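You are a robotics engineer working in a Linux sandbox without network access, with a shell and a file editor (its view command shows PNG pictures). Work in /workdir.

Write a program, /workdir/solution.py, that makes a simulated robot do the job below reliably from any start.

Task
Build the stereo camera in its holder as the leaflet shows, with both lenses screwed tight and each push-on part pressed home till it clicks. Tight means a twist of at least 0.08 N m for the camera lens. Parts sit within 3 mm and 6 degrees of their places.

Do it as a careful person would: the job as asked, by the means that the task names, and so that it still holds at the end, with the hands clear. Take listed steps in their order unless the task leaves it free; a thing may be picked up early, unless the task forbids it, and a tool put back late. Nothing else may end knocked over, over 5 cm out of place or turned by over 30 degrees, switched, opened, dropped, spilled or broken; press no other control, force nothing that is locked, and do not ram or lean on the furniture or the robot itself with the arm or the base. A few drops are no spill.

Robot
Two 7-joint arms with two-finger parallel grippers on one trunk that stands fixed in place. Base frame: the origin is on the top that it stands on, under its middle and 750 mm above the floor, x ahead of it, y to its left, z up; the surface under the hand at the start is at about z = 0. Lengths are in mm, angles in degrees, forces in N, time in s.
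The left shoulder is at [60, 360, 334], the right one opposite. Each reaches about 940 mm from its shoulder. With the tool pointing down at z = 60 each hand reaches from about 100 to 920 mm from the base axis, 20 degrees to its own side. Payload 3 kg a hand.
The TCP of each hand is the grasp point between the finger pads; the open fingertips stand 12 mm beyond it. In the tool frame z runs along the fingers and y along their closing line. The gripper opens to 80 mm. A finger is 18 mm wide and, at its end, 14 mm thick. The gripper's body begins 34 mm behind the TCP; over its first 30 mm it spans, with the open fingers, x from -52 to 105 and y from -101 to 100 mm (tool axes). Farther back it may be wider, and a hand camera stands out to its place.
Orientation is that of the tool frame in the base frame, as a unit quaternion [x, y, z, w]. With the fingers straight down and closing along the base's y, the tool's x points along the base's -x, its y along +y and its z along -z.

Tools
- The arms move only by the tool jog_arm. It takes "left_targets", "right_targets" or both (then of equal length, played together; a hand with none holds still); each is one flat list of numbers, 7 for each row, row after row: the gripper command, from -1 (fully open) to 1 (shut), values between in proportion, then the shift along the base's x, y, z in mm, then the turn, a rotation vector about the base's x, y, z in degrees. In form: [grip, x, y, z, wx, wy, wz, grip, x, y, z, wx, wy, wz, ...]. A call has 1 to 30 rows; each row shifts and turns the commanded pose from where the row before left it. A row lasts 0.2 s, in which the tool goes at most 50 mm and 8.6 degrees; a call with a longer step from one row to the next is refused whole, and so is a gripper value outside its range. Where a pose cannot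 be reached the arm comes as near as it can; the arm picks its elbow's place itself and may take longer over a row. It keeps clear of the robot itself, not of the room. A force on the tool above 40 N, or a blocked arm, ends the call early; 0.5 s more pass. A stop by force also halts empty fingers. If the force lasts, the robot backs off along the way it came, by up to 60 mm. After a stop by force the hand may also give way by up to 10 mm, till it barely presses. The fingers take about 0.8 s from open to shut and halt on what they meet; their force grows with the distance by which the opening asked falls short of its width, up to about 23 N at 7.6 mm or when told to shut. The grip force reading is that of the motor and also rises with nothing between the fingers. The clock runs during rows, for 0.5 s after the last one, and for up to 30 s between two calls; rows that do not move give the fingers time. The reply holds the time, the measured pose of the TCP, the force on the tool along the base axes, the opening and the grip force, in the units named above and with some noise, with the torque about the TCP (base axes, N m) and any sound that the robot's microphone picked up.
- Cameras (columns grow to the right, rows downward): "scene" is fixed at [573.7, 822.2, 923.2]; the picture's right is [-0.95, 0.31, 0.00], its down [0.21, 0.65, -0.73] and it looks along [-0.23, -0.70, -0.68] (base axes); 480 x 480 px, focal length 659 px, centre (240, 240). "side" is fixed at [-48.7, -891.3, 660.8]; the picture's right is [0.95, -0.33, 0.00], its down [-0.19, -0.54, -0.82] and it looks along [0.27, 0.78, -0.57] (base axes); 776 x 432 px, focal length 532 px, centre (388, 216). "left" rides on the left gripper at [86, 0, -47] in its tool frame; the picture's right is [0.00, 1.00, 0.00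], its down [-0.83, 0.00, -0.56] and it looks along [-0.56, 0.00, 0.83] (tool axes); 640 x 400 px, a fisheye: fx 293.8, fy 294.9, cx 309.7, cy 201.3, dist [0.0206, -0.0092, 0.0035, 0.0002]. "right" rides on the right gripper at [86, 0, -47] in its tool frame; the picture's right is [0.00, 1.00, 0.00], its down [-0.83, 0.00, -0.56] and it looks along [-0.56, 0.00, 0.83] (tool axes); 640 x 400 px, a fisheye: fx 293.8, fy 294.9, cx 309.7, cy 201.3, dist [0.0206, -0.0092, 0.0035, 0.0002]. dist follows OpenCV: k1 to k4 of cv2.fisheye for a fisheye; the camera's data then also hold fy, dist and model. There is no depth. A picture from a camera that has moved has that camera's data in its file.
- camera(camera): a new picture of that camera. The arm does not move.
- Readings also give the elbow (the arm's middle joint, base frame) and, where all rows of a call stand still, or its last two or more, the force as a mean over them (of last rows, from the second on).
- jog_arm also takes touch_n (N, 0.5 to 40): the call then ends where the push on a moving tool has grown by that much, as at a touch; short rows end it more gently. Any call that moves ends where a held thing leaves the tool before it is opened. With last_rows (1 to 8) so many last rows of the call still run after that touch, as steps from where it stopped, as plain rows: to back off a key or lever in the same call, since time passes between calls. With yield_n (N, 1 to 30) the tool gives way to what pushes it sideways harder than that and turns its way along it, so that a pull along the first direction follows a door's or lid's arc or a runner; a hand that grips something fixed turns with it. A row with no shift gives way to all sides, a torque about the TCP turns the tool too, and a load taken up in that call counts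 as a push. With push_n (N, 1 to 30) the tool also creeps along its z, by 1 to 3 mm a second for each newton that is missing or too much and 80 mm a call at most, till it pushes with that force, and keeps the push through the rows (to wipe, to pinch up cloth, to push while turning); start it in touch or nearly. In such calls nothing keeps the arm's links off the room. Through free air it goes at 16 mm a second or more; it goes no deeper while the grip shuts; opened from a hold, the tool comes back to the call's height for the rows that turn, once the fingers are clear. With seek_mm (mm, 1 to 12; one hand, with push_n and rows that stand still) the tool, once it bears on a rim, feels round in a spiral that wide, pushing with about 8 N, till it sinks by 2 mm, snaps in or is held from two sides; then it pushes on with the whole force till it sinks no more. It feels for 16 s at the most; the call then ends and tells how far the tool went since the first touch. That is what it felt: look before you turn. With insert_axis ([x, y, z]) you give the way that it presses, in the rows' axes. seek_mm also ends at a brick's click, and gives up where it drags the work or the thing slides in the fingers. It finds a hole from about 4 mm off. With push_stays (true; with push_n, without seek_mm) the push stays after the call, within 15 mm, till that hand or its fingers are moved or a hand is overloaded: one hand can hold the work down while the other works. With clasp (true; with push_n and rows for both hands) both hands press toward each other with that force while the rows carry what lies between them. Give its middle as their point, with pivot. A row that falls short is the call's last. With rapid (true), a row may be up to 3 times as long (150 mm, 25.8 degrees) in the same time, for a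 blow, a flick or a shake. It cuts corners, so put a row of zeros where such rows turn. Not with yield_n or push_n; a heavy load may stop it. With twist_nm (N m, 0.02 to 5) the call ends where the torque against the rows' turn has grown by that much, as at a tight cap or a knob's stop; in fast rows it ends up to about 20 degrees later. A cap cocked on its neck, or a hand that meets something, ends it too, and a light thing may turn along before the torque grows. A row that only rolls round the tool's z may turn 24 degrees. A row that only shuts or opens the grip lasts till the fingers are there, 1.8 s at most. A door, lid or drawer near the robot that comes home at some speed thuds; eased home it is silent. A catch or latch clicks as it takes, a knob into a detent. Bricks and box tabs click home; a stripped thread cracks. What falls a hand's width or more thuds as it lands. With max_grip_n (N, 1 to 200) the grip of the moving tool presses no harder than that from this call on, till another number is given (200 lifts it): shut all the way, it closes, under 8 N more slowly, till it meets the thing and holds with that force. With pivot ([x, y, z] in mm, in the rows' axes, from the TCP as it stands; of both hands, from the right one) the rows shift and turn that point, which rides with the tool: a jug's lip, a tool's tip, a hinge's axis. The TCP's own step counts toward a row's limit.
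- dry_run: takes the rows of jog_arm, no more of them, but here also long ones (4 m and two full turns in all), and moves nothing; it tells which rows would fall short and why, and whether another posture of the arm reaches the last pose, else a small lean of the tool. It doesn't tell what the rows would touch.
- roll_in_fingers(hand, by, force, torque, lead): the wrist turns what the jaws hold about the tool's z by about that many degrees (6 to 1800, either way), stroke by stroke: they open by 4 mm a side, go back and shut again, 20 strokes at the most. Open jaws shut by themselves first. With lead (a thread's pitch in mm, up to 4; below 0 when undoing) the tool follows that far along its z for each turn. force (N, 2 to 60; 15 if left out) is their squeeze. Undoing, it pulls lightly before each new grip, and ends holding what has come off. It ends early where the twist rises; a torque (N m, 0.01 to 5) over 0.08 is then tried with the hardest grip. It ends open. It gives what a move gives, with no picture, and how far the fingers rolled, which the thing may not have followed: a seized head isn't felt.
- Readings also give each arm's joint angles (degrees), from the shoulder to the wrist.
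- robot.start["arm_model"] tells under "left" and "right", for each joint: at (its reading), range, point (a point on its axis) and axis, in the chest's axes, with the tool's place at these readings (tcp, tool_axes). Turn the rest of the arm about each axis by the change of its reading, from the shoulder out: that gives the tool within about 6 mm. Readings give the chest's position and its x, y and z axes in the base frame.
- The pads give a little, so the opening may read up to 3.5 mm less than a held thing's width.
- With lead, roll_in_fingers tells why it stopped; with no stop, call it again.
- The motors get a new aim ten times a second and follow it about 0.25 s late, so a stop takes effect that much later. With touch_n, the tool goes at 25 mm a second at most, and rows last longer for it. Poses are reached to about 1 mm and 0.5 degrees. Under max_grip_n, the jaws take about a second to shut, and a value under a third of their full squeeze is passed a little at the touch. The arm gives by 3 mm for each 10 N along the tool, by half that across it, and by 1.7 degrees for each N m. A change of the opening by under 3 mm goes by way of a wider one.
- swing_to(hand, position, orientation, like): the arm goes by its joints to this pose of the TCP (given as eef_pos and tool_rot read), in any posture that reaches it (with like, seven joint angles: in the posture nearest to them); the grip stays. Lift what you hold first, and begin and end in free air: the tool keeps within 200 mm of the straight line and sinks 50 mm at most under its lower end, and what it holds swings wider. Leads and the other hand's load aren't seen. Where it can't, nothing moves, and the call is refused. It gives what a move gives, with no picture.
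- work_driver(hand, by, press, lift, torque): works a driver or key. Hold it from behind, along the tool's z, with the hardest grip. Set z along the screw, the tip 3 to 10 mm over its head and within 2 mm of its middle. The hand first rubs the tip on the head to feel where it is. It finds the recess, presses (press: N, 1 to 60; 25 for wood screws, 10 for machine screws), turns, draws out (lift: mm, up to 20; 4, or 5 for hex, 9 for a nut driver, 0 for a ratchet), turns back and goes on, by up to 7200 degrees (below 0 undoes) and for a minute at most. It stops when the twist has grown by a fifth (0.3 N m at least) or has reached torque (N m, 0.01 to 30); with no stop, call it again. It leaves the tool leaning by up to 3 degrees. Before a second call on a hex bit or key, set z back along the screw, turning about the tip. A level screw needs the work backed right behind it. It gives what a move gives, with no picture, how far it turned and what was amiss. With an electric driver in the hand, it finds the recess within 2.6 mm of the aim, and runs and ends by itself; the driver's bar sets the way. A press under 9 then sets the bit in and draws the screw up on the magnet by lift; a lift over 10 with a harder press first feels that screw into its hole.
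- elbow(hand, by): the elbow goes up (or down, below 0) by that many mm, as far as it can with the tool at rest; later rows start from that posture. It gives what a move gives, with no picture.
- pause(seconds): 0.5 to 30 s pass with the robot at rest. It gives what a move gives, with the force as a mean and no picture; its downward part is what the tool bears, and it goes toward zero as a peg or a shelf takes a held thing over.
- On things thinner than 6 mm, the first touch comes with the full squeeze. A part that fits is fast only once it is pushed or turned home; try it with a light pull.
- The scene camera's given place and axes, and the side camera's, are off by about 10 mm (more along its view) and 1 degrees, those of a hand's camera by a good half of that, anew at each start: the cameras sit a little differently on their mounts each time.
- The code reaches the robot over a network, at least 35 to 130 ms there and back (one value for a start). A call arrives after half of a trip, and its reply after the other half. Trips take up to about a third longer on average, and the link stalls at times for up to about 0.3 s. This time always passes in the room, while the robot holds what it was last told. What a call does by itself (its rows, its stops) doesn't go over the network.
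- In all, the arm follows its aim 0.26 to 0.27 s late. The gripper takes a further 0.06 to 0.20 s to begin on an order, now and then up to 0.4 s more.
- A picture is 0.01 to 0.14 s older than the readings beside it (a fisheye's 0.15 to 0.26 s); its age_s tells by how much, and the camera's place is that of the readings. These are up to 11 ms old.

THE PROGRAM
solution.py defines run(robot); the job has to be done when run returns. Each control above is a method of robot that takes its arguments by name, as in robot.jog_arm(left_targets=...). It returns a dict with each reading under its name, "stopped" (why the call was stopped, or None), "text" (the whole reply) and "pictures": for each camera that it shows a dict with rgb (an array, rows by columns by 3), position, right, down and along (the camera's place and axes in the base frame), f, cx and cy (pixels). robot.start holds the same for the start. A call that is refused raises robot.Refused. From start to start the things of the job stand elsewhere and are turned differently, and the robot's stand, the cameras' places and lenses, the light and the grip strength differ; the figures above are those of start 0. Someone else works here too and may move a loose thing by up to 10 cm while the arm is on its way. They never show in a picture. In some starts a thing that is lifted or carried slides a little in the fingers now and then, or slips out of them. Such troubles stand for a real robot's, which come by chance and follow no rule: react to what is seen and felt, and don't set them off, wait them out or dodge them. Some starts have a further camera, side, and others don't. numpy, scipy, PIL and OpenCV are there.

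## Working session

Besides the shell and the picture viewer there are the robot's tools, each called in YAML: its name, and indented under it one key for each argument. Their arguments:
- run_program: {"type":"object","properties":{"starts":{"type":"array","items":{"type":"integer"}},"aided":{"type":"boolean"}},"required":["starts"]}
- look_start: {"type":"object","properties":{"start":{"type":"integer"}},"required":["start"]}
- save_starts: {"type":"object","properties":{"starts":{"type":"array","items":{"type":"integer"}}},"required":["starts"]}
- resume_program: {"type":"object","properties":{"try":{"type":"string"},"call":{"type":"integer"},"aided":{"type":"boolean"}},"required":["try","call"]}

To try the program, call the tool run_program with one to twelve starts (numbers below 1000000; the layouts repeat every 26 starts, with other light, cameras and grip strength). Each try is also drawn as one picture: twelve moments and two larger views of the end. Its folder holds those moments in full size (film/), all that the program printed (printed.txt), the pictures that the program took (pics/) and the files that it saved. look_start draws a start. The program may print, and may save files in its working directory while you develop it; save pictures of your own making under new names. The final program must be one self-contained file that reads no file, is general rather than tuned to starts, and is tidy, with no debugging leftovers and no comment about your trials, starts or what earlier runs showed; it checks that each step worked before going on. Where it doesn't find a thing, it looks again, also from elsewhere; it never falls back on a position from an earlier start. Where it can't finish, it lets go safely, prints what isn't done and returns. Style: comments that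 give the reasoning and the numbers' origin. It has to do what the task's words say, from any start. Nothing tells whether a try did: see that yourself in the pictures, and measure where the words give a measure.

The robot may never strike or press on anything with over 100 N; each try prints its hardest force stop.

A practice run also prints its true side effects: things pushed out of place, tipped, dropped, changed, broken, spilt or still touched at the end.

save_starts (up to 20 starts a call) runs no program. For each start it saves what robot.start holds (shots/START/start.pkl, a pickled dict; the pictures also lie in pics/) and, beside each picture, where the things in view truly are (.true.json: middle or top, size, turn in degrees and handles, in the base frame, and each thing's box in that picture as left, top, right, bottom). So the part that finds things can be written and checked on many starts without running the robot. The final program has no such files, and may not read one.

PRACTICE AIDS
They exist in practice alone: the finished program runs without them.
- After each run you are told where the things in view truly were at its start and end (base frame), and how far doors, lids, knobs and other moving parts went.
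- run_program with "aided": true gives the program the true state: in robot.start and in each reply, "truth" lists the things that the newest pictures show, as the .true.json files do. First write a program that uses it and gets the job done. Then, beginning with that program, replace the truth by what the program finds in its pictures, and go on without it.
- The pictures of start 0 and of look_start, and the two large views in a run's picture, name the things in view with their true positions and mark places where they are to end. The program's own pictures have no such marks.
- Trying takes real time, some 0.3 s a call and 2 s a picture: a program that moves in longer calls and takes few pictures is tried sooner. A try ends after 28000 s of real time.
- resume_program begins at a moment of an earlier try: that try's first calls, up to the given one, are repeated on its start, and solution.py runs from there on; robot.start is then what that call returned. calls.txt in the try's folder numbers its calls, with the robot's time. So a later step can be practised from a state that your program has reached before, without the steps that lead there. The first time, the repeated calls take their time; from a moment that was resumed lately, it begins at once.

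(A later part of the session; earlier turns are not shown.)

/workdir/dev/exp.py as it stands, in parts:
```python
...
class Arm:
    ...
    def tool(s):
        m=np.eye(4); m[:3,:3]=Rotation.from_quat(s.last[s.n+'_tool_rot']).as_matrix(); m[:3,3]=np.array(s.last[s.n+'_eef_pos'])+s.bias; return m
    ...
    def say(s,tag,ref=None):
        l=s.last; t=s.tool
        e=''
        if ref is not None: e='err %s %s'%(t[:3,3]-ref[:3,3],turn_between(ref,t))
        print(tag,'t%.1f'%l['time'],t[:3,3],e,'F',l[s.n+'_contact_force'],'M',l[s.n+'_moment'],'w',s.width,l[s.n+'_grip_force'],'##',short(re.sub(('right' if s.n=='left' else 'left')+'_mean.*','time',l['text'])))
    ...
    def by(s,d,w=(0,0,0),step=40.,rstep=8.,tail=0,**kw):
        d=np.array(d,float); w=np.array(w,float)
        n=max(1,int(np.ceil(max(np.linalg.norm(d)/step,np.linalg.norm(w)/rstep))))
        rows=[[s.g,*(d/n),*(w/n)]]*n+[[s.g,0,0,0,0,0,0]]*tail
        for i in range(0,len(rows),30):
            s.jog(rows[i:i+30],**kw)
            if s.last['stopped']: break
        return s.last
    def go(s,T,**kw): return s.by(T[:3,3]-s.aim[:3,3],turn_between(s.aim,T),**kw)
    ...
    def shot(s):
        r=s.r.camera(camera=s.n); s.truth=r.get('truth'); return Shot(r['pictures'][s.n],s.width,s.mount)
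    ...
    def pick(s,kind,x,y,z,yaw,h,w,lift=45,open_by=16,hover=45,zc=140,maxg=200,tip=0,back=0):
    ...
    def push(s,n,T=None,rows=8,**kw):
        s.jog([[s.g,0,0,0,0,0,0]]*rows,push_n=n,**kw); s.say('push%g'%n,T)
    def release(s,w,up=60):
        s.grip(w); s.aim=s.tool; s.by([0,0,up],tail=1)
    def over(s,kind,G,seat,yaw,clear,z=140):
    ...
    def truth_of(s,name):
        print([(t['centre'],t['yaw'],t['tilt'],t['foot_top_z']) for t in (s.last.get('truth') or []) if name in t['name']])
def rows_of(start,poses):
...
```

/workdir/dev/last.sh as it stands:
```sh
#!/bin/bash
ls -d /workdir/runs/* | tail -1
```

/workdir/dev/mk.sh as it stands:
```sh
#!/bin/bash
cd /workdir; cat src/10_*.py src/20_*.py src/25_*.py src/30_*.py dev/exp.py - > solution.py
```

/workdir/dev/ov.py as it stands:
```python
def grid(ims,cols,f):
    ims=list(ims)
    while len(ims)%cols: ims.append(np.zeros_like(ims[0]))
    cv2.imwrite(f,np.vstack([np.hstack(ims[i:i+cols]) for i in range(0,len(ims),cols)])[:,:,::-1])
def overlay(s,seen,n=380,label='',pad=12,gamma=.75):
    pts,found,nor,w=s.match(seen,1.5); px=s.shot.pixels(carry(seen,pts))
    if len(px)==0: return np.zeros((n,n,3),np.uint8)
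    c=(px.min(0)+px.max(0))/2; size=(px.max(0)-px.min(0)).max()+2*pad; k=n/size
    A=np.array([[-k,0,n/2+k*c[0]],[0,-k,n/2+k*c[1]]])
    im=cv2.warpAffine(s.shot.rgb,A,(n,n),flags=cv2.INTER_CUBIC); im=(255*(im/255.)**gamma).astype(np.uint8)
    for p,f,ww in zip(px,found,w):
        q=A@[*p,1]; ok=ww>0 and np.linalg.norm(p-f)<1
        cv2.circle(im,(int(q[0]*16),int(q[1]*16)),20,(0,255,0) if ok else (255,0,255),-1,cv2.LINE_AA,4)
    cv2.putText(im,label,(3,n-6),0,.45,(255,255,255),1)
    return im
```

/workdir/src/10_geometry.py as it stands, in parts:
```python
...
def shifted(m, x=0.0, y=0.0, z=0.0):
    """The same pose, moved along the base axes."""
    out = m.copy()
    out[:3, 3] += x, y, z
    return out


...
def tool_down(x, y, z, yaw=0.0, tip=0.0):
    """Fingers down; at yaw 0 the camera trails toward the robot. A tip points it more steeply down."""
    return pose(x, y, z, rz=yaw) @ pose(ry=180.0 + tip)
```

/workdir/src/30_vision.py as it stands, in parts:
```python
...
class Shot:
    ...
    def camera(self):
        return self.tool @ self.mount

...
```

```bash
cd /workdir; cut -c1-260 $(dev/last.sh)/printed.txt | grep -v "^lifted" | head -12; tail -1 $(dev/last.sh)/calls.txt
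```

```text
moved 42.720018726587654
locate mount [-0.23 -0.58  0.09] 0.95 [0.06 0.06 0.27]
at grasp t285.6 [433.3  177.77  13.92] err [ 0.85  0.46 -0.58] [-0.01 -0.16 -0.28] F [-0.2, -0.4, 0.6] M [-0.04, -0.05, -0.03] w 52.1 0.1 ## 
shut t287.4 [433.3  177.87  13.92] err [ 0.85  0.56 -0.58] [ 0.06 -0.25 -0.28] F [0.4, 0.1, -0.1] M [0.01, 0.05, -0.02] w 39.9 23.0 ## left_mean force: [-0.22, -0.13, 0.32]
inhand mount [ 0.03  0.76  0.15 -0.11 -0.4  -0.02] 0.89 [0.21 0.06 0.12 0.26 0.23 0.31]
over t299.8 [ 249.2  -184.13   63.72] err [-0.44  0.06 18.65] [ 0.15 -0.19 -0.08] F [0.1, 0.7, 0.4] M [-0.02, -0.01, 0.02] w 39.9 22.8 ## 
touch t301.1 [ 250.   -184.63   62.12] err [ 0.36 -0.44 17.05] [ 0.15 -0.19  0.08] F [0.8, 0.4, 0.7] M [-0.02, -0.03, 0.0] w 39.9 22.4 ## stopped in row 3 (left hand): the force on the tool changed by as much as w
touch t302.2 [ 250.1  -184.43   62.12] err [ 0.46 -0.24 17.05] [ 0.15 -0.19  0.08] F [-0.3, -0.1, 0.4] M [0.0, -0.01, -0.01] w 39.9 23.2 ## stopped in row 3 (left hand): the force on the tool changed by as much as w
touch t303.4 [ 249.9  -184.33   62.12] err [ 0.26 -0.14 17.05] [ 0.15 -0.19 -0.08] F [0.6, 0.0, 0.5] M [-0.02, 0.01, -0.03] w 39.9 23.3 ## stopped in row 3 (left hand): the force on the tool changed by as much as w
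push6 t305.3 [ 250.   -184.53   62.02] err [ 0.36 -0.34 16.95] [-0.1  -0.11 -0.08] F [-1.4, -0.4, 7.1] M [-0.01, 0.06, 0.01] w 39.9 23.1 ## left_mean force: [-1.12, -0.08, 5.46]
push12 t307.1 [ 250.1  -184.53   62.02] err [ 0.46 -0.34 16.95] [-0.1  -0.11 -0.08] F [-2.1, 2.3, 12.0] M [-0.04, 0.07, -0.01] w 39.9 23.8 ## left_mean force: [-1.59, 2.06, 11.27]
push18 t308.9 [ 250.2  -184.63   61.92] err [ 0.56 -0.44 16.85] [-0.26 -0.27 -0.08] F [-1.2, 3.7, 19.6] M [0.04, 0.09, 0.0] w 39.9 22.6 ## left_mean force: [-1.32, 3.92, 17.08]
283 349.3 s jog_arm
```

```bash
cd /workdir; cat >> dev/exp.py <<'E'
def sinkin(L,T,n=5,deep=3):
    for k in range(3):
        L.by([0,0,T[2,3]-deep-L.aim[2,3]],step=2,touch_n=n); L.say('touch',T)
        if L.tool[2,3]-T[2,3]<1.5: break
E
dev/mk.sh <<'E'
def run(robot):
    L=Arm(robot,'left'); R=Arm(robot,'right')
    R.go(tool_down(400,-250,380,20)); R.go(tool_down(380,-560,400,-30))
    L.go(tool_down(380,560,400,30)); L.go(tool_down(380,200,250,-20))
    for kind,x,y,seat,clear,yaw in (('sensor',318,108,(75,0,20),27,0),('sensor',342,186,(-75,0,20),27,0),('mount',434,181,(75,0,31),16,-90),('mount',416,123,(-75,0,31),16,-90)):
        G=L.pick(kind,x,y,0,yaw,14.5,39,zc=110,open_by=13)
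        T,G=L.over(kind,G,seat,yaw,clear,z=110)
        sinkin(L,T)
        for n in (10,20): L.push(n,T,rows=6)
        L.release(54); L.truth_of(kind)
    L.go(tool_down(380,200,250,-20)); L.go(tool_down(380,560,400,30)); L.go(tool_down(250,720,400,60))
    R.go(tool_down(400,-300,300,0))
    G=R.pick('lens',444,-297,8,-7,32,26,zc=120,open_by=12)
    T,G=R.over('lens',G,(-75,0,40),0,9,z=130)
    R.by([0,0,-14],step=1,touch_n=4); R.say('touch',T); R.truth_of('camera lens')
    R.push(5,T); R.truth_of('camera lens')
    for k in range(4):
        R.last=robot.roll_in_fingers(hand='right',by=360,force=15,torque=0.12,lead=2); print(R.last['text'].split('right_elbow')[1][-700:]); R.say('roll',T); R.shot(); R.truth_of('camera lens')
E
```

```text
(no output)
```

resume_program:
  try: "015_start0"
  call: 119
  aided: true

```text
start 0: the program ran to its end; ended at 431 s after 150 calls; force stops 0; side effects: none; picture: runs/018_start0/film.png
truly, at the start (base frame, mm): heat sink middle [93.0, 113.0, 7.0], turned -83.0 degrees; image sensor middle [318.0, 108.0, 6.0], turned -102.0 degrees; lens mount middle [416.0, 123.0, 9.0], turned -89.0 degrees; image sensor middle [342.0, 186.0, 6.0], turned -89.0 degrees; lens mount middle [434.0, 181.0, 9.0], turned -98.0 degrees; tracking marker middle [430.0, -411.0, 25.0], turned -97.0 degrees; tracking marker middle [426.0, -447.0, 25.0], turned -97.0 degrees; tracking marker middle [422.0, -483.0, 25.0], turned -97.0 degrees; tracking marker middle [418.0, -519.0, 25.0], turned -97.0 degrees; processor module middle [226.0, 110.0, 10.0], turned -108.0 degrees; pattern projector middle [142.0, 258.0, 17.0], turned -117.0 degrees; camera lens middle [444.0, -297.0, 29.0], turned -97.0 degrees;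 camera lens middle [437.0, -357.0, 29.0], turned -97.0 degrees; camera cover middle [411.0, -52.0, 22.0], turned -95.0 degrees; lens hood middle [300.0, -329.0, 15.0], turned -84.0 degrees; work lamp middle [327.0, -252.0, 9.0], turned -98.0 degrees
truly, at the end (base frame, mm): heat sink middle [250.0, -111.0, 39.0], turned -154.0 degrees; image sensor middle [251.0, -186.0, 26.0], turned -90.0 degrees; lens mount middle [251.0, -36.0, 40.0], turned -89.0 degrees; image sensor middle [250.0, -36.0, 26.0], turned -90.0 degrees; lens mount middle [250.0, -186.0, 40.0], turned -90.0 degrees; tracking marker middle [430.0, -411.0, 25.0], turned -97.0 degrees; tracking marker middle [426.0, -447.0, 25.0], turned -97.0 degrees; tracking marker middle [422.0, -483.0, 25.0], turned -97.0 degrees; tracking marker middle [418.0, -519.0, 25.0], turned -97.0 degrees; processor module middle [250.0, -110.0, 30.0], turned -90.0 degrees; pattern projector middle [250.0, -110.0, 49.0], turned -128.0 degrees; camera lens middle [251.0, -36.0, 61.0], turned -119.0 degrees; camera lens middle [437.0, -357.0, 29.0], turned -97.0 degrees; camera cover middle [411.0, -52.0, 22.0], turned -95.0 degrees; lens hood middle [300.0, -329.0, 15.0], turned -84.0 degrees; work lamp middle [327.0, -252.0, 9.0], turned -98.0 degrees
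0.13  0.08 -0.  ] F [0.5, 0.1, 1.1] M [-0.02, 0.03, -0.02] w 25.3 23.2 ## stopped in row 6 (right hand): the force on the tool changed by as much as 
[([249.0, -35.0, 69.0], -90.0, 1, [48.0, 90.0]), ([437.0, -357.0, 29.0], -97.0, 0, [8.0, 50.0])]
push5 t325.5 [250.7  -33.    78.63] err [-0.45  0.49  7.97] [0.36 0.08 0.11] F [-0.6, 0.5, 3.3] M [0.02, 0.04, -0.01] w 25.3 23.3 ## right_mean force: [-0.54, -0.61, 4.67]
[([250.0, -35.0, 69.0], -90.0, 1, [48.0, 90.0]), ([437.0, -357.0, 29.0], -97.0, 0, [8.0, 50.0])]
: [141.7, -268.5, 636.6]
chest position: [-0.1, -0.1, 334.0]
chest axes: [[1.0, 0.0, 0.0], [0.0, 1.0, 0.0], [0.0, 0.0, 1.0]]
fingers rolled: 360.0
strokes: 3
roll t352.5 [251.2  -33.9   74.53] err [ 0.05 -0.41  3.87] [ 0.24 -0.15 -0.34] F [-0.1, 1.3, 0.3] M [-0.01, 0.06, 0.02] w 40.7 0.1 ## right_mean force: [0.03, -0.07, 0.07] | fingers rolled: 360.0 | strokes: 3
[([250.0, -35.0, 63.0], -90.0, 0, [42.0, 84.0]), ([437.0, -357.0, 29.0], -97.0, 0, [8.0, 50.0])]
: [137.9, -266.5, 638.5]
chest position: [-0.1, -0.1, 334.0]
chest axes: [[1.0, 0.0, 0.0], [0.0, 1.0, 0.0], [0.0, 0.0, 1.0]]
fingers rolled: 360.0
strokes: 3
roll t380.8 [251.2  -33.8   74.03] err [ 0.05 -0.31  3.37] [ 0.47 -0.61 -0.23] F [0.5, -0.2, 0.2] M [0.0, 0.02, -0.02] w 40.7 0.0 ## right_mean force: [-0.06, -0.24, 0.07] | fingers rolled: 360.0 | strokes: 3
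[([250.0, -35.0, 62.0], -89.0, 0, [41.0, 83.0]), ([437.0, -357.0, 29.0], -97.0, 0, [8.0, 50.0])]
: [138.6, -266.5, 634.9]
chest position: [-0.1, -0.1, 334.0]
chest axes: [[1.0, 0.0, 0.0], [0.0, 1.0, 0.0], [0.0, 0.0, 1.0]]
fingers rolled: 360.0
strokes: 3
roll t408.9 [251.1  -34.1   73.53] err [-0.05 -0.61  2.87] [ 0.24 -0.72 -0.12] F [0.0, -0.8, 0.0] M [0.01, -0.03, 0.01] w 40.7 0.1 ## right_mean force: [0.03, -0.03, -0.13] | fingers rolled: 360.0 | strokes: 3
[([250.0, -35.0, 61.0], -89.0, 0, [40.0, 82.0]), ([437.0, -357.0, 29.0], -97.0, 0, [8.0, 50.0])]
: [168.4, -284.3, 629.6]
chest position: [-0.1, -0.1, 334.0]
chest axes: [[1.0, 0.0, 0.0], [0.0, 1.0, 0.0], [0.0, 0.0, 1.0]]
fingers rolled: 21.0
strokes: 2
stopped: the twist at the wrist rose to the torque asked for
roll t430.6 [251.2  -34.    73.63] err [ 0.05 -0.51  2.97] [  0.65  -0.74 149.4 ] F [-0.1, 0.3, -0.3] M [0.02, -0.02, 0.02] w 40.7 0.0 ## right_mean force: [0.08, -0.04, 0.27] | fingers rolled: 21.0 | strokes: 2 | stopped: the twist at the wrist rose to the torque asked for
[([251.0, -36.0, 61.0], -119.0, 0, [40.0, 82.0]), ([437.0, -357.0, 29.0], -97.0, 0, [8.0, 50.0])]
```

```bash
cd /workdir; cut -c1-260 $(dev/last.sh)/printed.txt | grep  "^touch\|^push\|^\[(" | head -24; grep -c . $(dev/last.sh)/calls.txt; grep roll $(dev/last.sh)/calls.txt
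```

```text
touch t181.0 [ 250.6  -185.13   34.32] err [ 0.9  -0.31  0.01] [ 0.11 -0.36 -0.16] F [0.4, -1.1, 0.3] M [0.01, 0.04, 0.03] w 37.2 23.3 ## stopped in row 17 (left hand): the force on the tool changed by as much as 
push10 t182.8 [ 250.7  -185.23   34.12] err [ 1.   -0.41 -0.19] [ 0.11 -0.13 -0.16] F [-0.6, 3.7, 10.0] M [0.11, 0.12, -0.03] w 37.2 22.7 ## left_mean force: [-0.95, 3.3, 8.99]
push20 t184.6 [ 250.7  -185.43   34.02] err [ 1.   -0.61 -0.29] [ 0.11 -0.47 -0.16] F [-2.0, 5.8, 18.0] M [0.14, 0.03, 0.02] w 37.2 23.1 ## left_mean force: [-2.1, 7.53, 18.26]
[([251.0, -186.0, 26.0], -90.0, 0, [20.0, 31.0]), ([342.0, 186.0, 6.0], -89.0, 0, [0.0, 11.0])]
touch t217.7 [251.2  -34.53  35.52] err [-0.05  0.3   0.07] [-0.37  0.07 -0.18] F [-0.4, -1.0, 1.9] M [0.02, 0.02, -0.01] w 37.2 23.2 ## stopped in row 18 (left hand): the force on the tool changed by as much as 
push10 t219.5 [251.1  -35.53  35.52] err [-0.15 -0.7   0.07] [-0.37  0.07 -0.18] F [1.3, 0.8, 10.0] M [0.14, 0.1, -0.02] w 37.2 23.0 ## left_mean force: [1.21, 1.21, 8.76]
push20 t221.3 [251.1  -35.73  35.22] err [-0.15 -0.9  -0.23] [-0.37 -0.16 -0.18] F [-0.1, 5.0, 20.6] M [0.1, -0.01, 0.03] w 37.2 23.0 ## left_mean force: [0.25, 4.14, 18.77]
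[([251.0, -186.0, 26.0], -90.0, 0, [20.0, 31.0]), ([250.0, -36.0, 26.0], -90.0, 0, [20.0, 31.0])]
touch t251.8 [ 249.6  -185.93   45.72] err [-0.04 -0.71 -0.19] [-0.16  0.01 -0.04] F [0.2, -0.8, 0.2] M [0.0, 0.01, -0.01] w 39.9 23.2 ## stopped in row 12 (left hand): the force on the tool changed by as much as 
push10 t253.6 [ 249.7  -185.93   45.72] err [ 0.06 -0.71 -0.19] [0.   0.01 0.04] F [-1.6, 1.1, 9.2] M [-0.11, -0.13, -0.01] w 39.9 22.5 ## left_mean force: [-0.89, 1.68, 8.99]
push20 t255.4 [ 249.8  -186.03   45.52] err [ 0.16 -0.81 -0.39] [0.   0.17 0.04] F [-2.7, 6.6, 19.4] M [-0.02, -0.01, 0.02] w 39.9 22.6 ## left_mean force: [-1.92, 5.28, 18.63]
[([416.0, 123.0, 9.0], -89.0, 0, [0.0, 17.0]), ([250.0, -186.0, 40.0], -90.0, 0, [31.0, 48.0])]
touch t284.8 [250.5  -34.33  44.82] err [ 0.96 -0.57 -0.01] [-0.35  0.18 -0.  ] F [0.2, -0.2, 0.7] M [0.07, -0.02, 0.01] w 39.8 23.2 ## stopped in row 12 (left hand): the force on the tool changed by as much as 
push10 t286.6 [250.6  -34.53  44.42] err [ 1.06 -0.77 -0.41] [-0.18  0.02 -0.  ] F [-2.8, 2.4, 9.5] M [0.12, -0.07, 0.0] w 39.8 23.6 ## left_mean force: [-1.11, 2.27, 9.47]
push20 t288.4 [250.6  -34.63  44.32] err [ 1.06 -0.87 -0.51] [-0.35  0.02 -0.  ] F [-2.4, 4.5, 18.8] M [0.11, -0.01, -0.04] w 39.8 22.9 ## left_mean force: [-2.01, 4.06, 18.1]
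[([251.0, -36.0, 40.0], -90.0, 0, [31.0, 48.0]), ([250.0, -186.0, 40.0], -90.0, 0, [31.0, 48.0])]
touch t323.3 [250.5  -33.3   78.73] err [-0.65  0.19  8.07] [ 0.13  0.08 -0.  ] F [0.5, 0.1, 1.1] M [-0.02, 0.03, -0.02] w 25.3 23.2 ## stopped in row 6 (right hand): the force on the tool changed by as much as 
[([249.0, -35.0, 69.0], -90.0, 1, [48.0, 90.0]), ([437.0, -357.0, 29.0], -97.0, 0, [8.0, 50.0])]
push5 t325.5 [250.7  -33.    78.63] err [-0.45  0.49  7.97] [0.36 0.08 0.11] F [-0.6, 0.5, 3.3] M [0.02, 0.04, -0.01] w 25.3 23.3 ## right_mean force: [-0.54, -0.61, 4.67]
[([250.0, -35.0, 69.0], -90.0, 1, [48.0, 90.0]), ([437.0, -357.0, 29.0], -97.0, 0, [8.0, 50.0])]
[([250.0, -35.0, 63.0], -90.0, 0, [42.0, 84.0]), ([437.0, -357.0, 29.0], -97.0, 0, [8.0, 50.0])]
[([250.0, -35.0, 62.0], -89.0, 0, [41.0, 83.0]), ([437.0, -357.0, 29.0], -97.0, 0, [8.0, 50.0])]
[([250.0, -35.0, 61.0], -89.0, 0, [40.0, 82.0]), ([437.0, -357.0, 29.0], -97.0, 0, [8.0, 50.0])]
[([251.0, -36.0, 61.0], -119.0, 0, [40.0, 82.0]), ([437.0, -357.0, 29.0], -97.0, 0, [8.0, 50.0])]
269
262 352.5 s roll_in_fingers
264 380.8 s roll_in_fingers
266 408.9 s roll_in_fingers
268 430.6 s roll_in_fingers
```

```bash
cd /workdir; sed -i 's/l\[:75\]/l[:(75 if l.startswith("stopped in") else 300)]/' dev/exp.py; dev/mk.sh <<'E'
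def run(robot):
    L=Arm(robot,'left'); R=Arm(robot,'right'); R.truth_of('')
    R.by([0,0,50]); R.go(tool_down(350,-200,160,60))
    R.go(tool_down(400,-300,160,0))
    G=R.pick('lens',437,-357,8,-7,32,26,zc=120,open_by=12)
    R.H=shifted(R.H,1.5,0)
    T,G=R.over('lens',G,(75,0,40),90,9,z=130)
    R.by([0,0,-9],step=1,touch_n=4); R.say('touch',T); R.truth_of('camera lens')
    R.push(8,T,seek_mm=4); R.truth_of('camera lens')
    for k,(by,tq) in enumerate(((1800,.12),(90,.16),(90,.2))):
        R.last=robot.roll_in_fingers(hand='right',by=by,force=15,torque=tq,lead=1); R.say('roll',T); R.shot(); R.truth_of('camera lens')
    R.aim=R.tool; R.g=1-R.width/40; R.by([0,0,60])
    R.go(tool_down(330,-100,160,90))
    R.H=shifted(R.H,-1.5,0)
    G=R.pick('cover',411,-52,0,85,36,58,zc=150,open_by=20,hover=70,lift=70)
    T,G=R.over('cover',G,(0,0,20),90,62,z=140)
    for k in range(5):
        R.by([0,0,T[2,3]-3-R.aim[2,3]],step=3,touch_n=5); R.say('touch',T); R.truth_of('cover')
        if R.tool[2,3]-T[2,3]<1.5 or 'heard' in R.last['text']: break
    for n in (6,10,15,20,25): R.push(n,T,rows=6)
    R.truth_of('cover')
    R.release(80); R.shot()
E
```

```text
(no output)
```

resume_program:
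  try: "018_start0"
  call: 269
  aided: true

```text
start 0: the program ran to its end; ended at 608 s after 61 calls; force stops 0; side effects: none; picture: runs/019_start0/film.png
truly, at the start (base frame, mm): heat sink middle [93.0, 113.0, 7.0], turned -83.0 degrees; image sensor middle [318.0, 108.0, 6.0], turned -102.0 degrees; lens mount middle [416.0, 123.0, 9.0], turned -89.0 degrees; image sensor middle [342.0, 186.0, 6.0], turned -89.0 degrees; lens mount middle [434.0, 181.0, 9.0], turned -98.0 degrees; tracking marker middle [430.0, -411.0, 25.0], turned -97.0 degrees; tracking marker middle [426.0, -447.0, 25.0], turned -97.0 degrees; tracking marker middle [422.0, -483.0, 25.0], turned -97.0 degrees; tracking marker middle [418.0, -519.0, 25.0], turned -97.0 degrees; processor module middle [226.0, 110.0, 10.0], turned -108.0 degrees; pattern projector middle [142.0, 258.0, 17.0], turned -117.0 degrees; camera lens middle [444.0, -297.0, 29.0], turned -97.0 degrees; camera lens middle [437.0, -357.0, 29.0], turned -97.0 degrees; camera cover middle [411.0, -52.0, 22.0], turned -95.0 degrees; lens hood middle [300.0, -329.0, 15.0], turned -84.0 degrees; work lamp middle [327.0, -252.0, 9.0], turned -98.0 degrees
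truly, at the end (base frame, mm): lens mount middle [250.0, -185.0, 40.0], turned -91.0 degrees; tracking marker middle [431.0, -412.0, 25.0], turned -97.0 degrees; tracking marker middle [426.0, -448.0, 25.0], turned -97.0 degrees; tracking marker middle [422.0, -483.0, 25.0], turned -97.0 degrees; tracking marker middle [418.0, -519.0, 25.0], turned -97.0 degrees; pattern projector middle [250.0, -110.0, 49.0], turned -128.0 degrees; camera lens middle [250.0, -35.0, 61.0], turned -119.0 degrees; camera lens middle [250.0, -185.0, 61.0], turned -1.0 degrees; camera cover middle [250.0, -110.0, 42.0], turned -90.0 degrees; lens hood middle [300.0, -329.0, 15.0], turned -84.0 degrees; work lamp middle [327.0, -252.0, 9.0], turned -98.0 degrees; lens hood middle [335.0, -448.0, 15.0], turned -98.0 degrees; work lamp middle [222.0, -454.0, 9.0], turned -127.0 degrees; camera back middle [250.0, -110.0, 30.0], turned -90.0 degrees; lens rack middle [433.0, -392.0, 8.0], turned -97.0 degrees; stereo camera leaflet middle [617.0, 105.0, 133.0], turned -78.0 degrees
, -0.01] | fingers rolled: 2.0 | strokes: 2 | stopped: the twist at the wrist rose to the torque asked for
[([250.0, -35.0, 61.0], -119.0, 0, [40.0, 82.0]), ([249.0, -185.0, 61.0], 2.0, 0, [40.0, 82.0])]
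roll t564.4 [ 249.9  -183.3    73.53] err [-2.64  1.16  2.97] [   0.91   -0.93 -168.06] F [-0.3, 0.0, -0.3] M [-0.02, 0.01, -0.02] w 40.3 0.0 ## right_mean force: [0.11, -0.04, -0.26] | fingers rolled: 18.0 | strokes: 2 | stopped: the twist at the wrist rose to the torque asked for
[([250.0, -35.0, 61.0], -119.0, 0, [40.0, 82.0]), ([249.0, -185.0, 61.0], -1.0, 0, [40.0, 82.0])]
locate cover [ 0.04 -0.63  0.28] 0.94 [0.06 0.04 0.03]
at grasp t580.4 [411.6  -51.5   39.23] err [-0.02 -0.87  3.23] [-0.01 -0.16  0.27] F [-0.3, 0.4, 0.4] M [0.01, 0.01, -0.03] w 77.7 0.0 ## 
shut t582.1 [411.5  -51.4   39.13] err [-0.12 -0.77  3.13] [-0.01 -0.16  0.27] F [0.2, -0.1, 0.6] M [0.22, 0.0, 0.03] w 57.7 22.9 ## right_mean force: [0.06, 0.09, 0.32]
lifted t584.4 [410.9  -53.   119.73]  F [-0.1, 0.6, -1.0] M [-0.02, -0.02, -0.03] w 57.7 23.2 ## 
inhand cover [-0.32  0.15 -0.11  0.08  0.08  0.06] 0.85 [0.06 0.07 0.06 0.18 0.06 0.04]
over t590.7 [ 251.1  -109.7   123.43] err [ 0.17 -0.13 64.41] [-0.09  0.24  0.11] F [0.2, -0.3, 0.2] M [0.01, 0.01, 0.0] w 57.7 22.5 ## 
touch t596.0 [ 250.7  -109.1    59.23] err [-0.23  0.47  0.21] [ 0.16 -0.    0.03] F [-0.4, -0.4, -4.5] M [0.15, -0.09, -0.07] w 57.7 23.5 ## heard: snap | stopped in row 23 (right hand): the force on the tool changed by as much as
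[([250.0, -110.0, 42.0], -90.0, 0, [20.0, 63.0])]
push6 t597.9 [ 250.8  -109.     59.13] err [-0.13  0.57  0.11] [ 0.16 -0.    0.03] F [-2.6, -1.9, 6.2] M [0.06, -0.12, -0.1] w 57.7 23.4 ## right_mean force: [-3.02, -1.79, 5.68]
push10 t599.7 [ 250.9  -108.9    59.13] err [-0.03  0.67  0.11] [ 0.16 -0.    0.03] F [-3.3, -1.3, 9.7] M [0.13, -0.11, -0.07] w 57.7 22.9 ## right_mean force: [-3.38, -1.51, 8.72]
push15 t601.5 [ 251.   -108.9    59.13] err [0.07 0.67 0.11] [ 0.16 -0.    0.03] F [-5.0, -1.9, 14.6] M [0.03, -0.08, -0.03] w 57.7 22.8 ## right_mean force: [-4.37, -1.99, 13.37]
push20 t603.3 [ 251.1  -108.9    59.13] err [0.17 0.67 0.11] [ 0.16 -0.    0.03] F [-6.4, -1.7, 20.8] M [0.03, 0.0, -0.12] w 57.7 22.6 ## right_mean force: [-5.89, -1.97, 18.7]
push25 t605.1 [ 251.2  -108.8    59.03] err [0.27 0.77 0.01] [-0.    0.16  0.03] F [-5.2, -2.3, 21.3] M [0.03, 0.04, -0.09] w 57.7 23.0 ## right_mean force: [-5.72, -1.76, 22.78]
[([250.0, -110.0, 42.0], -90.0, 0, [20.0, 63.0])]
```

```bash
cd /workdir; cut -c1-500 $(dev/last.sh)/printed.txt | grep -v "^lifted\|^shut\|^at grasp" | head -18; grep -c . $(dev/last.sh)/calls.txt; grep roll $(dev/last.sh)/calls.txt
```

```text
[([250.0, -111.0, 39.0], -154.0, 0, [32.0, 46.0]), ([250.0, -186.0, 26.0], -90.0, 0, [20.0, 31.0]), ([250.0, -35.0, 40.0], -88.0, 0, [31.0, 48.0]), ([250.0, -36.0, 26.0], -91.0, 0, [20.0, 31.0]), ([250.0, -185.0, 40.0], -90.0, 0, [31.0, 48.0]), ([430.0, -411.0, 25.0], -97.0, 0, [6.0, 43.0]), ([426.0, -447.0, 25.0], -97.0, 0, [6.0, 43.0]), ([422.0, -483.0, 25.0], -97.0, 0, [6.0, 43.0]), ([418.0, -519.0, 25.0], -97.0, 0, [6.0, 43.0]), ([250.0, -110.0, 30.0], -90.0, 0, [20.0, 40.0]), ([250.0, -110.
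locate lens [-0.37 -0.27 -0.  ] 0.89 [0.06 0.08 3.  ]
inhand lens [ 0.42 -1.01 -0.26 -0.18 -0.02  0.02] 0.81 [0.23 0.09 0.15 0.31 0.32 1.  ]
over t457.4 [ 252.4  -184.6    82.23] err [-0.14 -0.14 11.67] [ 0.1   0.05 -0.4 ] F [-0.3, -0.3, -0.4] M [0.0, 0.02, 0.01] w 25.5 23.4 ## 
touch t460.0 [ 251.8  -185.1    73.93] err [-0.74 -0.64  3.37] [ 0.18 -0.03 -0.4 ] F [-0.3, 0.7, 0.8] M [0.02, 0.06, 0.02] w 25.5 23.3 ## stopped in row 9 (right hand): the force on the tool changed by as much as 
[([250.0, -35.0, 61.0], -119.0, 0, [40.0, 82.0]), ([251.0, -185.0, 64.0], 0.0, 0, [43.0, 85.0])]
push8 t465.5 [ 249.9  -186.1    74.23] err [-2.64 -1.64  3.67] [ 0.42 -0.27  0.16] F [-0.1, 0.3, 1.2] M [-0.04, 0.03, 0.01] w 25.5 23.0 ## right_mean force: [-1.32, 0.34, 7.25] | the right tool went since the first touch: [-2.0, -0.8, 0.3] | stopped in row 8 (right hand): it sank and bears again, or is held from two
[([250.0, -35.0, 61.0], -119.0, 0, [40.0, 82.0]), ([249.0, -186.0, 64.0], 0.0, 1, [43.0, 86.0])]
roll t537.9 [ 249.9  -183.8    74.03] err [-2.64  0.66  3.47] [   1.25   -0.57 -129.25] F [0.3, 0.9, 0.2] M [0.0, -0.04, -0.01] w 40.1 0.1 ## right_mean force: [0.1, 0.1, 0.12] | fingers rolled: 1057.0 | strokes: 8 | stopped: the twist at the wrist rose to the torque asked for
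[([250.0, -35.0, 61.0], -119.0, 0, [40.0, 82.0]), ([249.0, -185.0, 61.0], 6.0, 0, [40.0, 82.0])]
roll t550.9 [ 250.1  -183.6    73.83] err [-2.44  0.86  3.27] [   1.12   -0.85 -142.71] F [0.5, 0.0, 0.3] M [-0.01, 0.03, -0.03] w 39.3 0.1 ## right_mean force: [-0.06, 0.16, -0.01] | fingers rolled: 2.0 | strokes: 2 | stopped: the twist at the wrist rose to the torque asked for
[([250.0, -35.0, 61.0], -119.0, 0, [40.0, 82.0]), ([249.0, -185.0, 61.0], 2.0, 0, [40.0, 82.0])]
roll t564.4 [ 249.9  -183.3    73.53] err [-2.64  1.16  2.97] [   0.91   -0.93 -168.06] F [-0.3, 0.0, -0.3] M [-0.02, 0.01, -0.02] w 40.3 0.0 ## right_mean force: [0.11, -0.04, -0.26] | fingers rolled: 18.0 | strokes: 2 | stopped: the twist at the wrist rose to the torque asked for
[([250.0, -35.0, 61.0], -119.0, 0, [40.0, 82.0]), ([249.0, -185.0, 61.0], -1.0, 0, [40.0, 82.0])]
locate cover [ 0.04 -0.63  0.28] 0.94 [0.06 0.04 0.03]
inhand cover [-0.32  0.15 -0.11  0.08  0.08  0.06] 0.85 [0.06 0.07 0.06 0.18 0.06 0.04]
over t590.7 [ 251.1  -109.7   123.43] err [ 0.17 -0.13 64.41] [-0.09  0.24  0.11] F [0.2, -0.3, 0.2] M [0.01, 0.01, 0.0] w 57.7 22.5 ## 
touch t596.0 [ 250.7  -109.1    59.23] err [-0.23  0.47  0.21] [ 0.16 -0.    0.03] F [-0.4, -0.4, -4.5] M [0.15, -0.09, -0.07] w 57.7 23.5 ## heard: snap | stopped in row 23 (right hand): the force on the tool changed by as much as
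330
262 351.3 s roll_in_fingers
264 379.8 s roll_in_fingers
266 408.0 s roll_in_fingers
268 429.6 s roll_in_fingers
295 537.9 s roll_in_fingers
297 550.9 s roll_in_fingers
299 564.4 s roll_in_fingers
```

```bash
cd /workdir; dev/mk.sh <<'E'
def run(robot):
    L=Arm(robot,'left'); R=Arm(robot,'right')
    allt={}
    def note(tr):
        for t in tr or []: allt[t['name']]=t
    def put(A,kind,G,seat,yaw,clear,w):
        T,G=A.over(kind,G,seat,yaw,clear,z=150)
        for k in range(4):
            A.by([0,0,T[2,3]-3-A.aim[2,3]],step=2,touch_n=5); A.say('touch',T)
            if A.tool[2,3]-T[2,3]<1.5 or 'heard' in A.last['text']: break
        for n in (6,12,18): A.push(n,T,rows=5)
        A.release(w); A.truth_of(kind)
    R.go(tool_down(350,-200,160,40)); R.go(tool_down(400,-350,160,0))
    G=R.pick('marker',431,-412,6,45,29,16,zc=140,open_by=12)
    put(R,'marker',G,(121,17,46),45,12,28)
    R.go(shifted(R.aim,z=40))
    G=R.pick('lamp',327,-252,0,60,16,22,zc=140,open_by=14)
    put(R,'lamp',G,(32,0,56),90,12,34)
    R.go(tool_down(400,-250,380,20)); R.go(tool_down(380,-560,400,-30)); R.shot(); note(R.truth); R.go(tool_down(250,-720,400,-60))
    L.go(tool_down(380,560,400,30)); L.shot(); note(L.truth); L.go(tool_down(380,200,350,-20)); L.shot(); note(L.truth); L.go(tool_down(320,-200,200,-90))
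    G=L.pick('hood',300,-329,0,-90,24,42,zc=140,open_by=14)
    put(L,'hood',G,(75,0,56),-90,28,56)
    for c in ('scene','side'): note(robot.camera(camera=c).get('truth'))
    for t in allt.values(): print('T',t['name'],t['centre'],t['size'],t['yaw'],t['foot_top_z'])
E
```

```text
(no output)
```

resume_program:
  try: "019_start0"
  call: 330
  aided: true

```text
start 0: the program crashed; ended at 624 s after 14 calls; force stops 0; side effects: stereo marker0 is still touched; picture: runs/020_start0/film.png
truly, at the start (base frame, mm): heat sink middle [93.0, 113.0, 7.0], turned -83.0 degrees; image sensor middle [318.0, 108.0, 6.0], turned -102.0 degrees; lens mount middle [416.0, 123.0, 9.0], turned -89.0 degrees; image sensor middle [342.0, 186.0, 6.0], turned -89.0 degrees; lens mount middle [434.0, 181.0, 9.0], turned -98.0 degrees; tracking marker middle [430.0, -411.0, 25.0], turned -97.0 degrees; tracking marker middle [426.0, -447.0, 25.0], turned -97.0 degrees; tracking marker middle [422.0, -483.0, 25.0], turned -97.0 degrees; tracking marker middle [418.0, -519.0, 25.0], turned -97.0 degrees; processor module middle [226.0, 110.0, 10.0], turned -108.0 degrees; pattern projector middle [142.0, 258.0, 17.0], turned -117.0 degrees; camera lens middle [444.0, -297.0, 29.0], turned -97.0 degrees; camera lens middle [437.0, -357.0, 29.0], turned -97.0 degrees; camera cover middle [411.0, -52.0, 22.0], turned -95.0 degrees; lens hood middle [300.0, -329.0, 15.0], turned -84.0 degrees; work lamp middle [327.0, -252.0, 9.0], turned -98.0 degrees
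truly, at the end (base frame, mm): heat sink middle [250.0, -111.0, 39.0], turned -154.0 degrees; image sensor middle [250.0, -185.0, 26.0], turned -90.0 degrees; lens mount middle [249.0, -186.0, 40.0], turned -89.0 degrees; tracking marker middle [304.0, -271.0, 139.0], turned -97.0 degrees; tracking marker middle [426.0, -448.0, 25.0], turned -97.0 degrees; tracking marker middle [422.0, -484.0, 25.0], turned -97.0 degrees; tracking marker middle [418.0, -520.0, 25.0], turned -97.0 degrees; processor module middle [250.0, -110.0, 30.0], turned -90.0 degrees; pattern projector middle [250.0, -110.0, 49.0], turned -128.0 degrees; camera lens middle [249.0, -35.0, 61.0], turned -120.0 degrees; camera lens middle [249.0, -186.0, 61.0], turned 1.0 degrees; camera cover middle [250.0, -111.0, 43.0], turned -90.0 degrees; lens hood middle [300.0, -329.0, 15.0], turned -84.0 degrees; work lamp middle [327.0, -252.0, 9.0], turned -98.0 degrees; lens hood middle [335.0, -448.0, 15.0], turned -98.0 degrees; work lamp middle [222.0, -454.0, 9.0], turned -127.0 degrees
locate marker [-0.25 -0.55 -0.  ] 0.98 [0.11 0.1  3.  ]
at grasp t617.9 [ 432.2  -410.5    33.63] err [ 0.46 -0.16 -1.37] [-0.32 -0.13  0.18] F [0.6, -0.7, -0.2] M [0.01, -0.04, 0.01] w 27.5 0.1 ## 
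shut t618.9 [ 432.2  -410.4    33.63] err [ 0.46 -0.06 -1.37] [-0.32 -0.13  0.18] F [-0.3, -0.2, -0.5] M [-0.02, 0.06, 0.01] w 14.5 22.9 ## right_mean force: [-0.4, 0.1, 0.03]
lifted t621.1 [ 433.2  -411.3    90.93]  F [0.0, -0.1, -0.3] M [0.02, 0.02, -0.01] w 14.5 23.2 ## 
Traceback (most recent call last):
  File "solution.py", line 528, in run
    put(R,'marker',G,(121,17,46),45,12,28)
    ~~~^^^^^^^^^^^^^^^^^^^^^^^^^^^^^^^^^^^
  File "solution.py", line 520, in put
    T,G=A.over(kind,G,seat,yaw,clear,z=150)
        ~~~~~~^^^^^^^^^^^^^^^^^^^^^^^^^^^^^
  File "solution.py", line 499, in over
    s.go(shifted(s.aim,z=max(0,z-s.aim[2,3]))); s.go(shifted(T,z=z-T[2,3])); s.go(shifted(T,z=clear+12),tail=2)
                                                ~~~~^^^^^^^^^^^^^^^^^^^^^^^
  File "solution.py", line 442, in go
    def go(s,T,**kw): return s.by(T[:3,3]-s.aim[:3,3],turn_between(s.aim,T),**kw)
                             ~~~~^^^^^^^^^^^^^^^^^^^^^^^^^^^^^^^^^^^^^^^^^^^^^^^^
  File "solution.py", line 439, in by
    s.jog(rows[i:i+30],**kw)
    ~~~~~^^^^^^^^^^^^^^^^^^^
  File "solution.py", line 432, in jog
    if 'short' in s.last['text']: raise Exception('SHORT '+short(s.last['text']))
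                                  ^^^^^^^^^^^^^^^^^^^^^^^^^^^^^^^^^^^^^^^^^^^^^^^
Exception: SHORT right hand out of reach, approached as far as the arm can: row 6 (row 6: the arm would meet the robot's body; short by 19.0 mm and 0.0 degrees)
```

```bash
cd /workdir; cut -c1-230 $(dev/last.sh)/printed.txt | grep -v "^lifted\|^T" | head -34
```

```text
locate marker [-0.25 -0.55 -0.  ] 0.98 [0.11 0.1  3.  ]
at grasp t617.9 [ 432.2  -410.5    33.63] err [ 0.46 -0.16 -1.37] [-0.32 -0.13  0.18] F [0.6, -0.7, -0.2] M [0.01, -0.04, 0.01] w 27.5 0.1 ## 
shut t618.9 [ 432.2  -410.4    33.63] err [ 0.46 -0.06 -1.37] [-0.32 -0.13  0.18] F [-0.3, -0.2, -0.5] M [-0.02, 0.06, 0.01] w 14.5 22.9 ## right_mean force: [-0.4, 0.1, 0.03]
  File "<frozen runpy>", line 203, in _run_module_as_main
  File "<frozen runpy>", line 88, in _run_code
  File "solution.py", line 528, in run
    put(R,'marker',G,(121,17,46),45,12,28)
    ~~~^^^^^^^^^^^^^^^^^^^^^^^^^^^^^^^^^^^
  File "solution.py", line 520, in put
    T,G=A.over(kind,G,seat,yaw,clear,z=150)
        ~~~~~~^^^^^^^^^^^^^^^^^^^^^^^^^^^^^
  File "solution.py", line 499, in over
    s.go(shifted(s.aim,z=max(0,z-s.aim[2,3]))); s.go(shifted(T,z=z-T[2,3])); s.go(shifted(T,z=clear+12),tail=2)
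                                                ~~~~^^^^^^^^^^^^^^^^^^^^^^^
  File "solution.py", line 442, in go
    def go(s,T,**kw): return s.by(T[:3,3]-s.aim[:3,3],turn_between(s.aim,T),**kw)
                             ~~~~^^^^^^^^^^^^^^^^^^^^^^^^^^^^^^^^^^^^^^^^^^^^^^^^
  File "solution.py", line 439, in by
    s.jog(rows[i:i+30],**kw)
    ~~~~~^^^^^^^^^^^^^^^^^^^
  File "solution.py", line 432, in jog
    if 'short' in s.last['text']: raise Exception('SHORT '+short(s.last['text']))
                                  ^^^^^^^^^^^^^^^^^^^^^^^^^^^^^^^^^^^^^^^^^^^^^^^
Exception: SHORT right hand out of reach, approached as far as the arm can: row 6 (row 6: the arm would meet the robot's body; short by 19.0 mm and 0.0 degrees)
```

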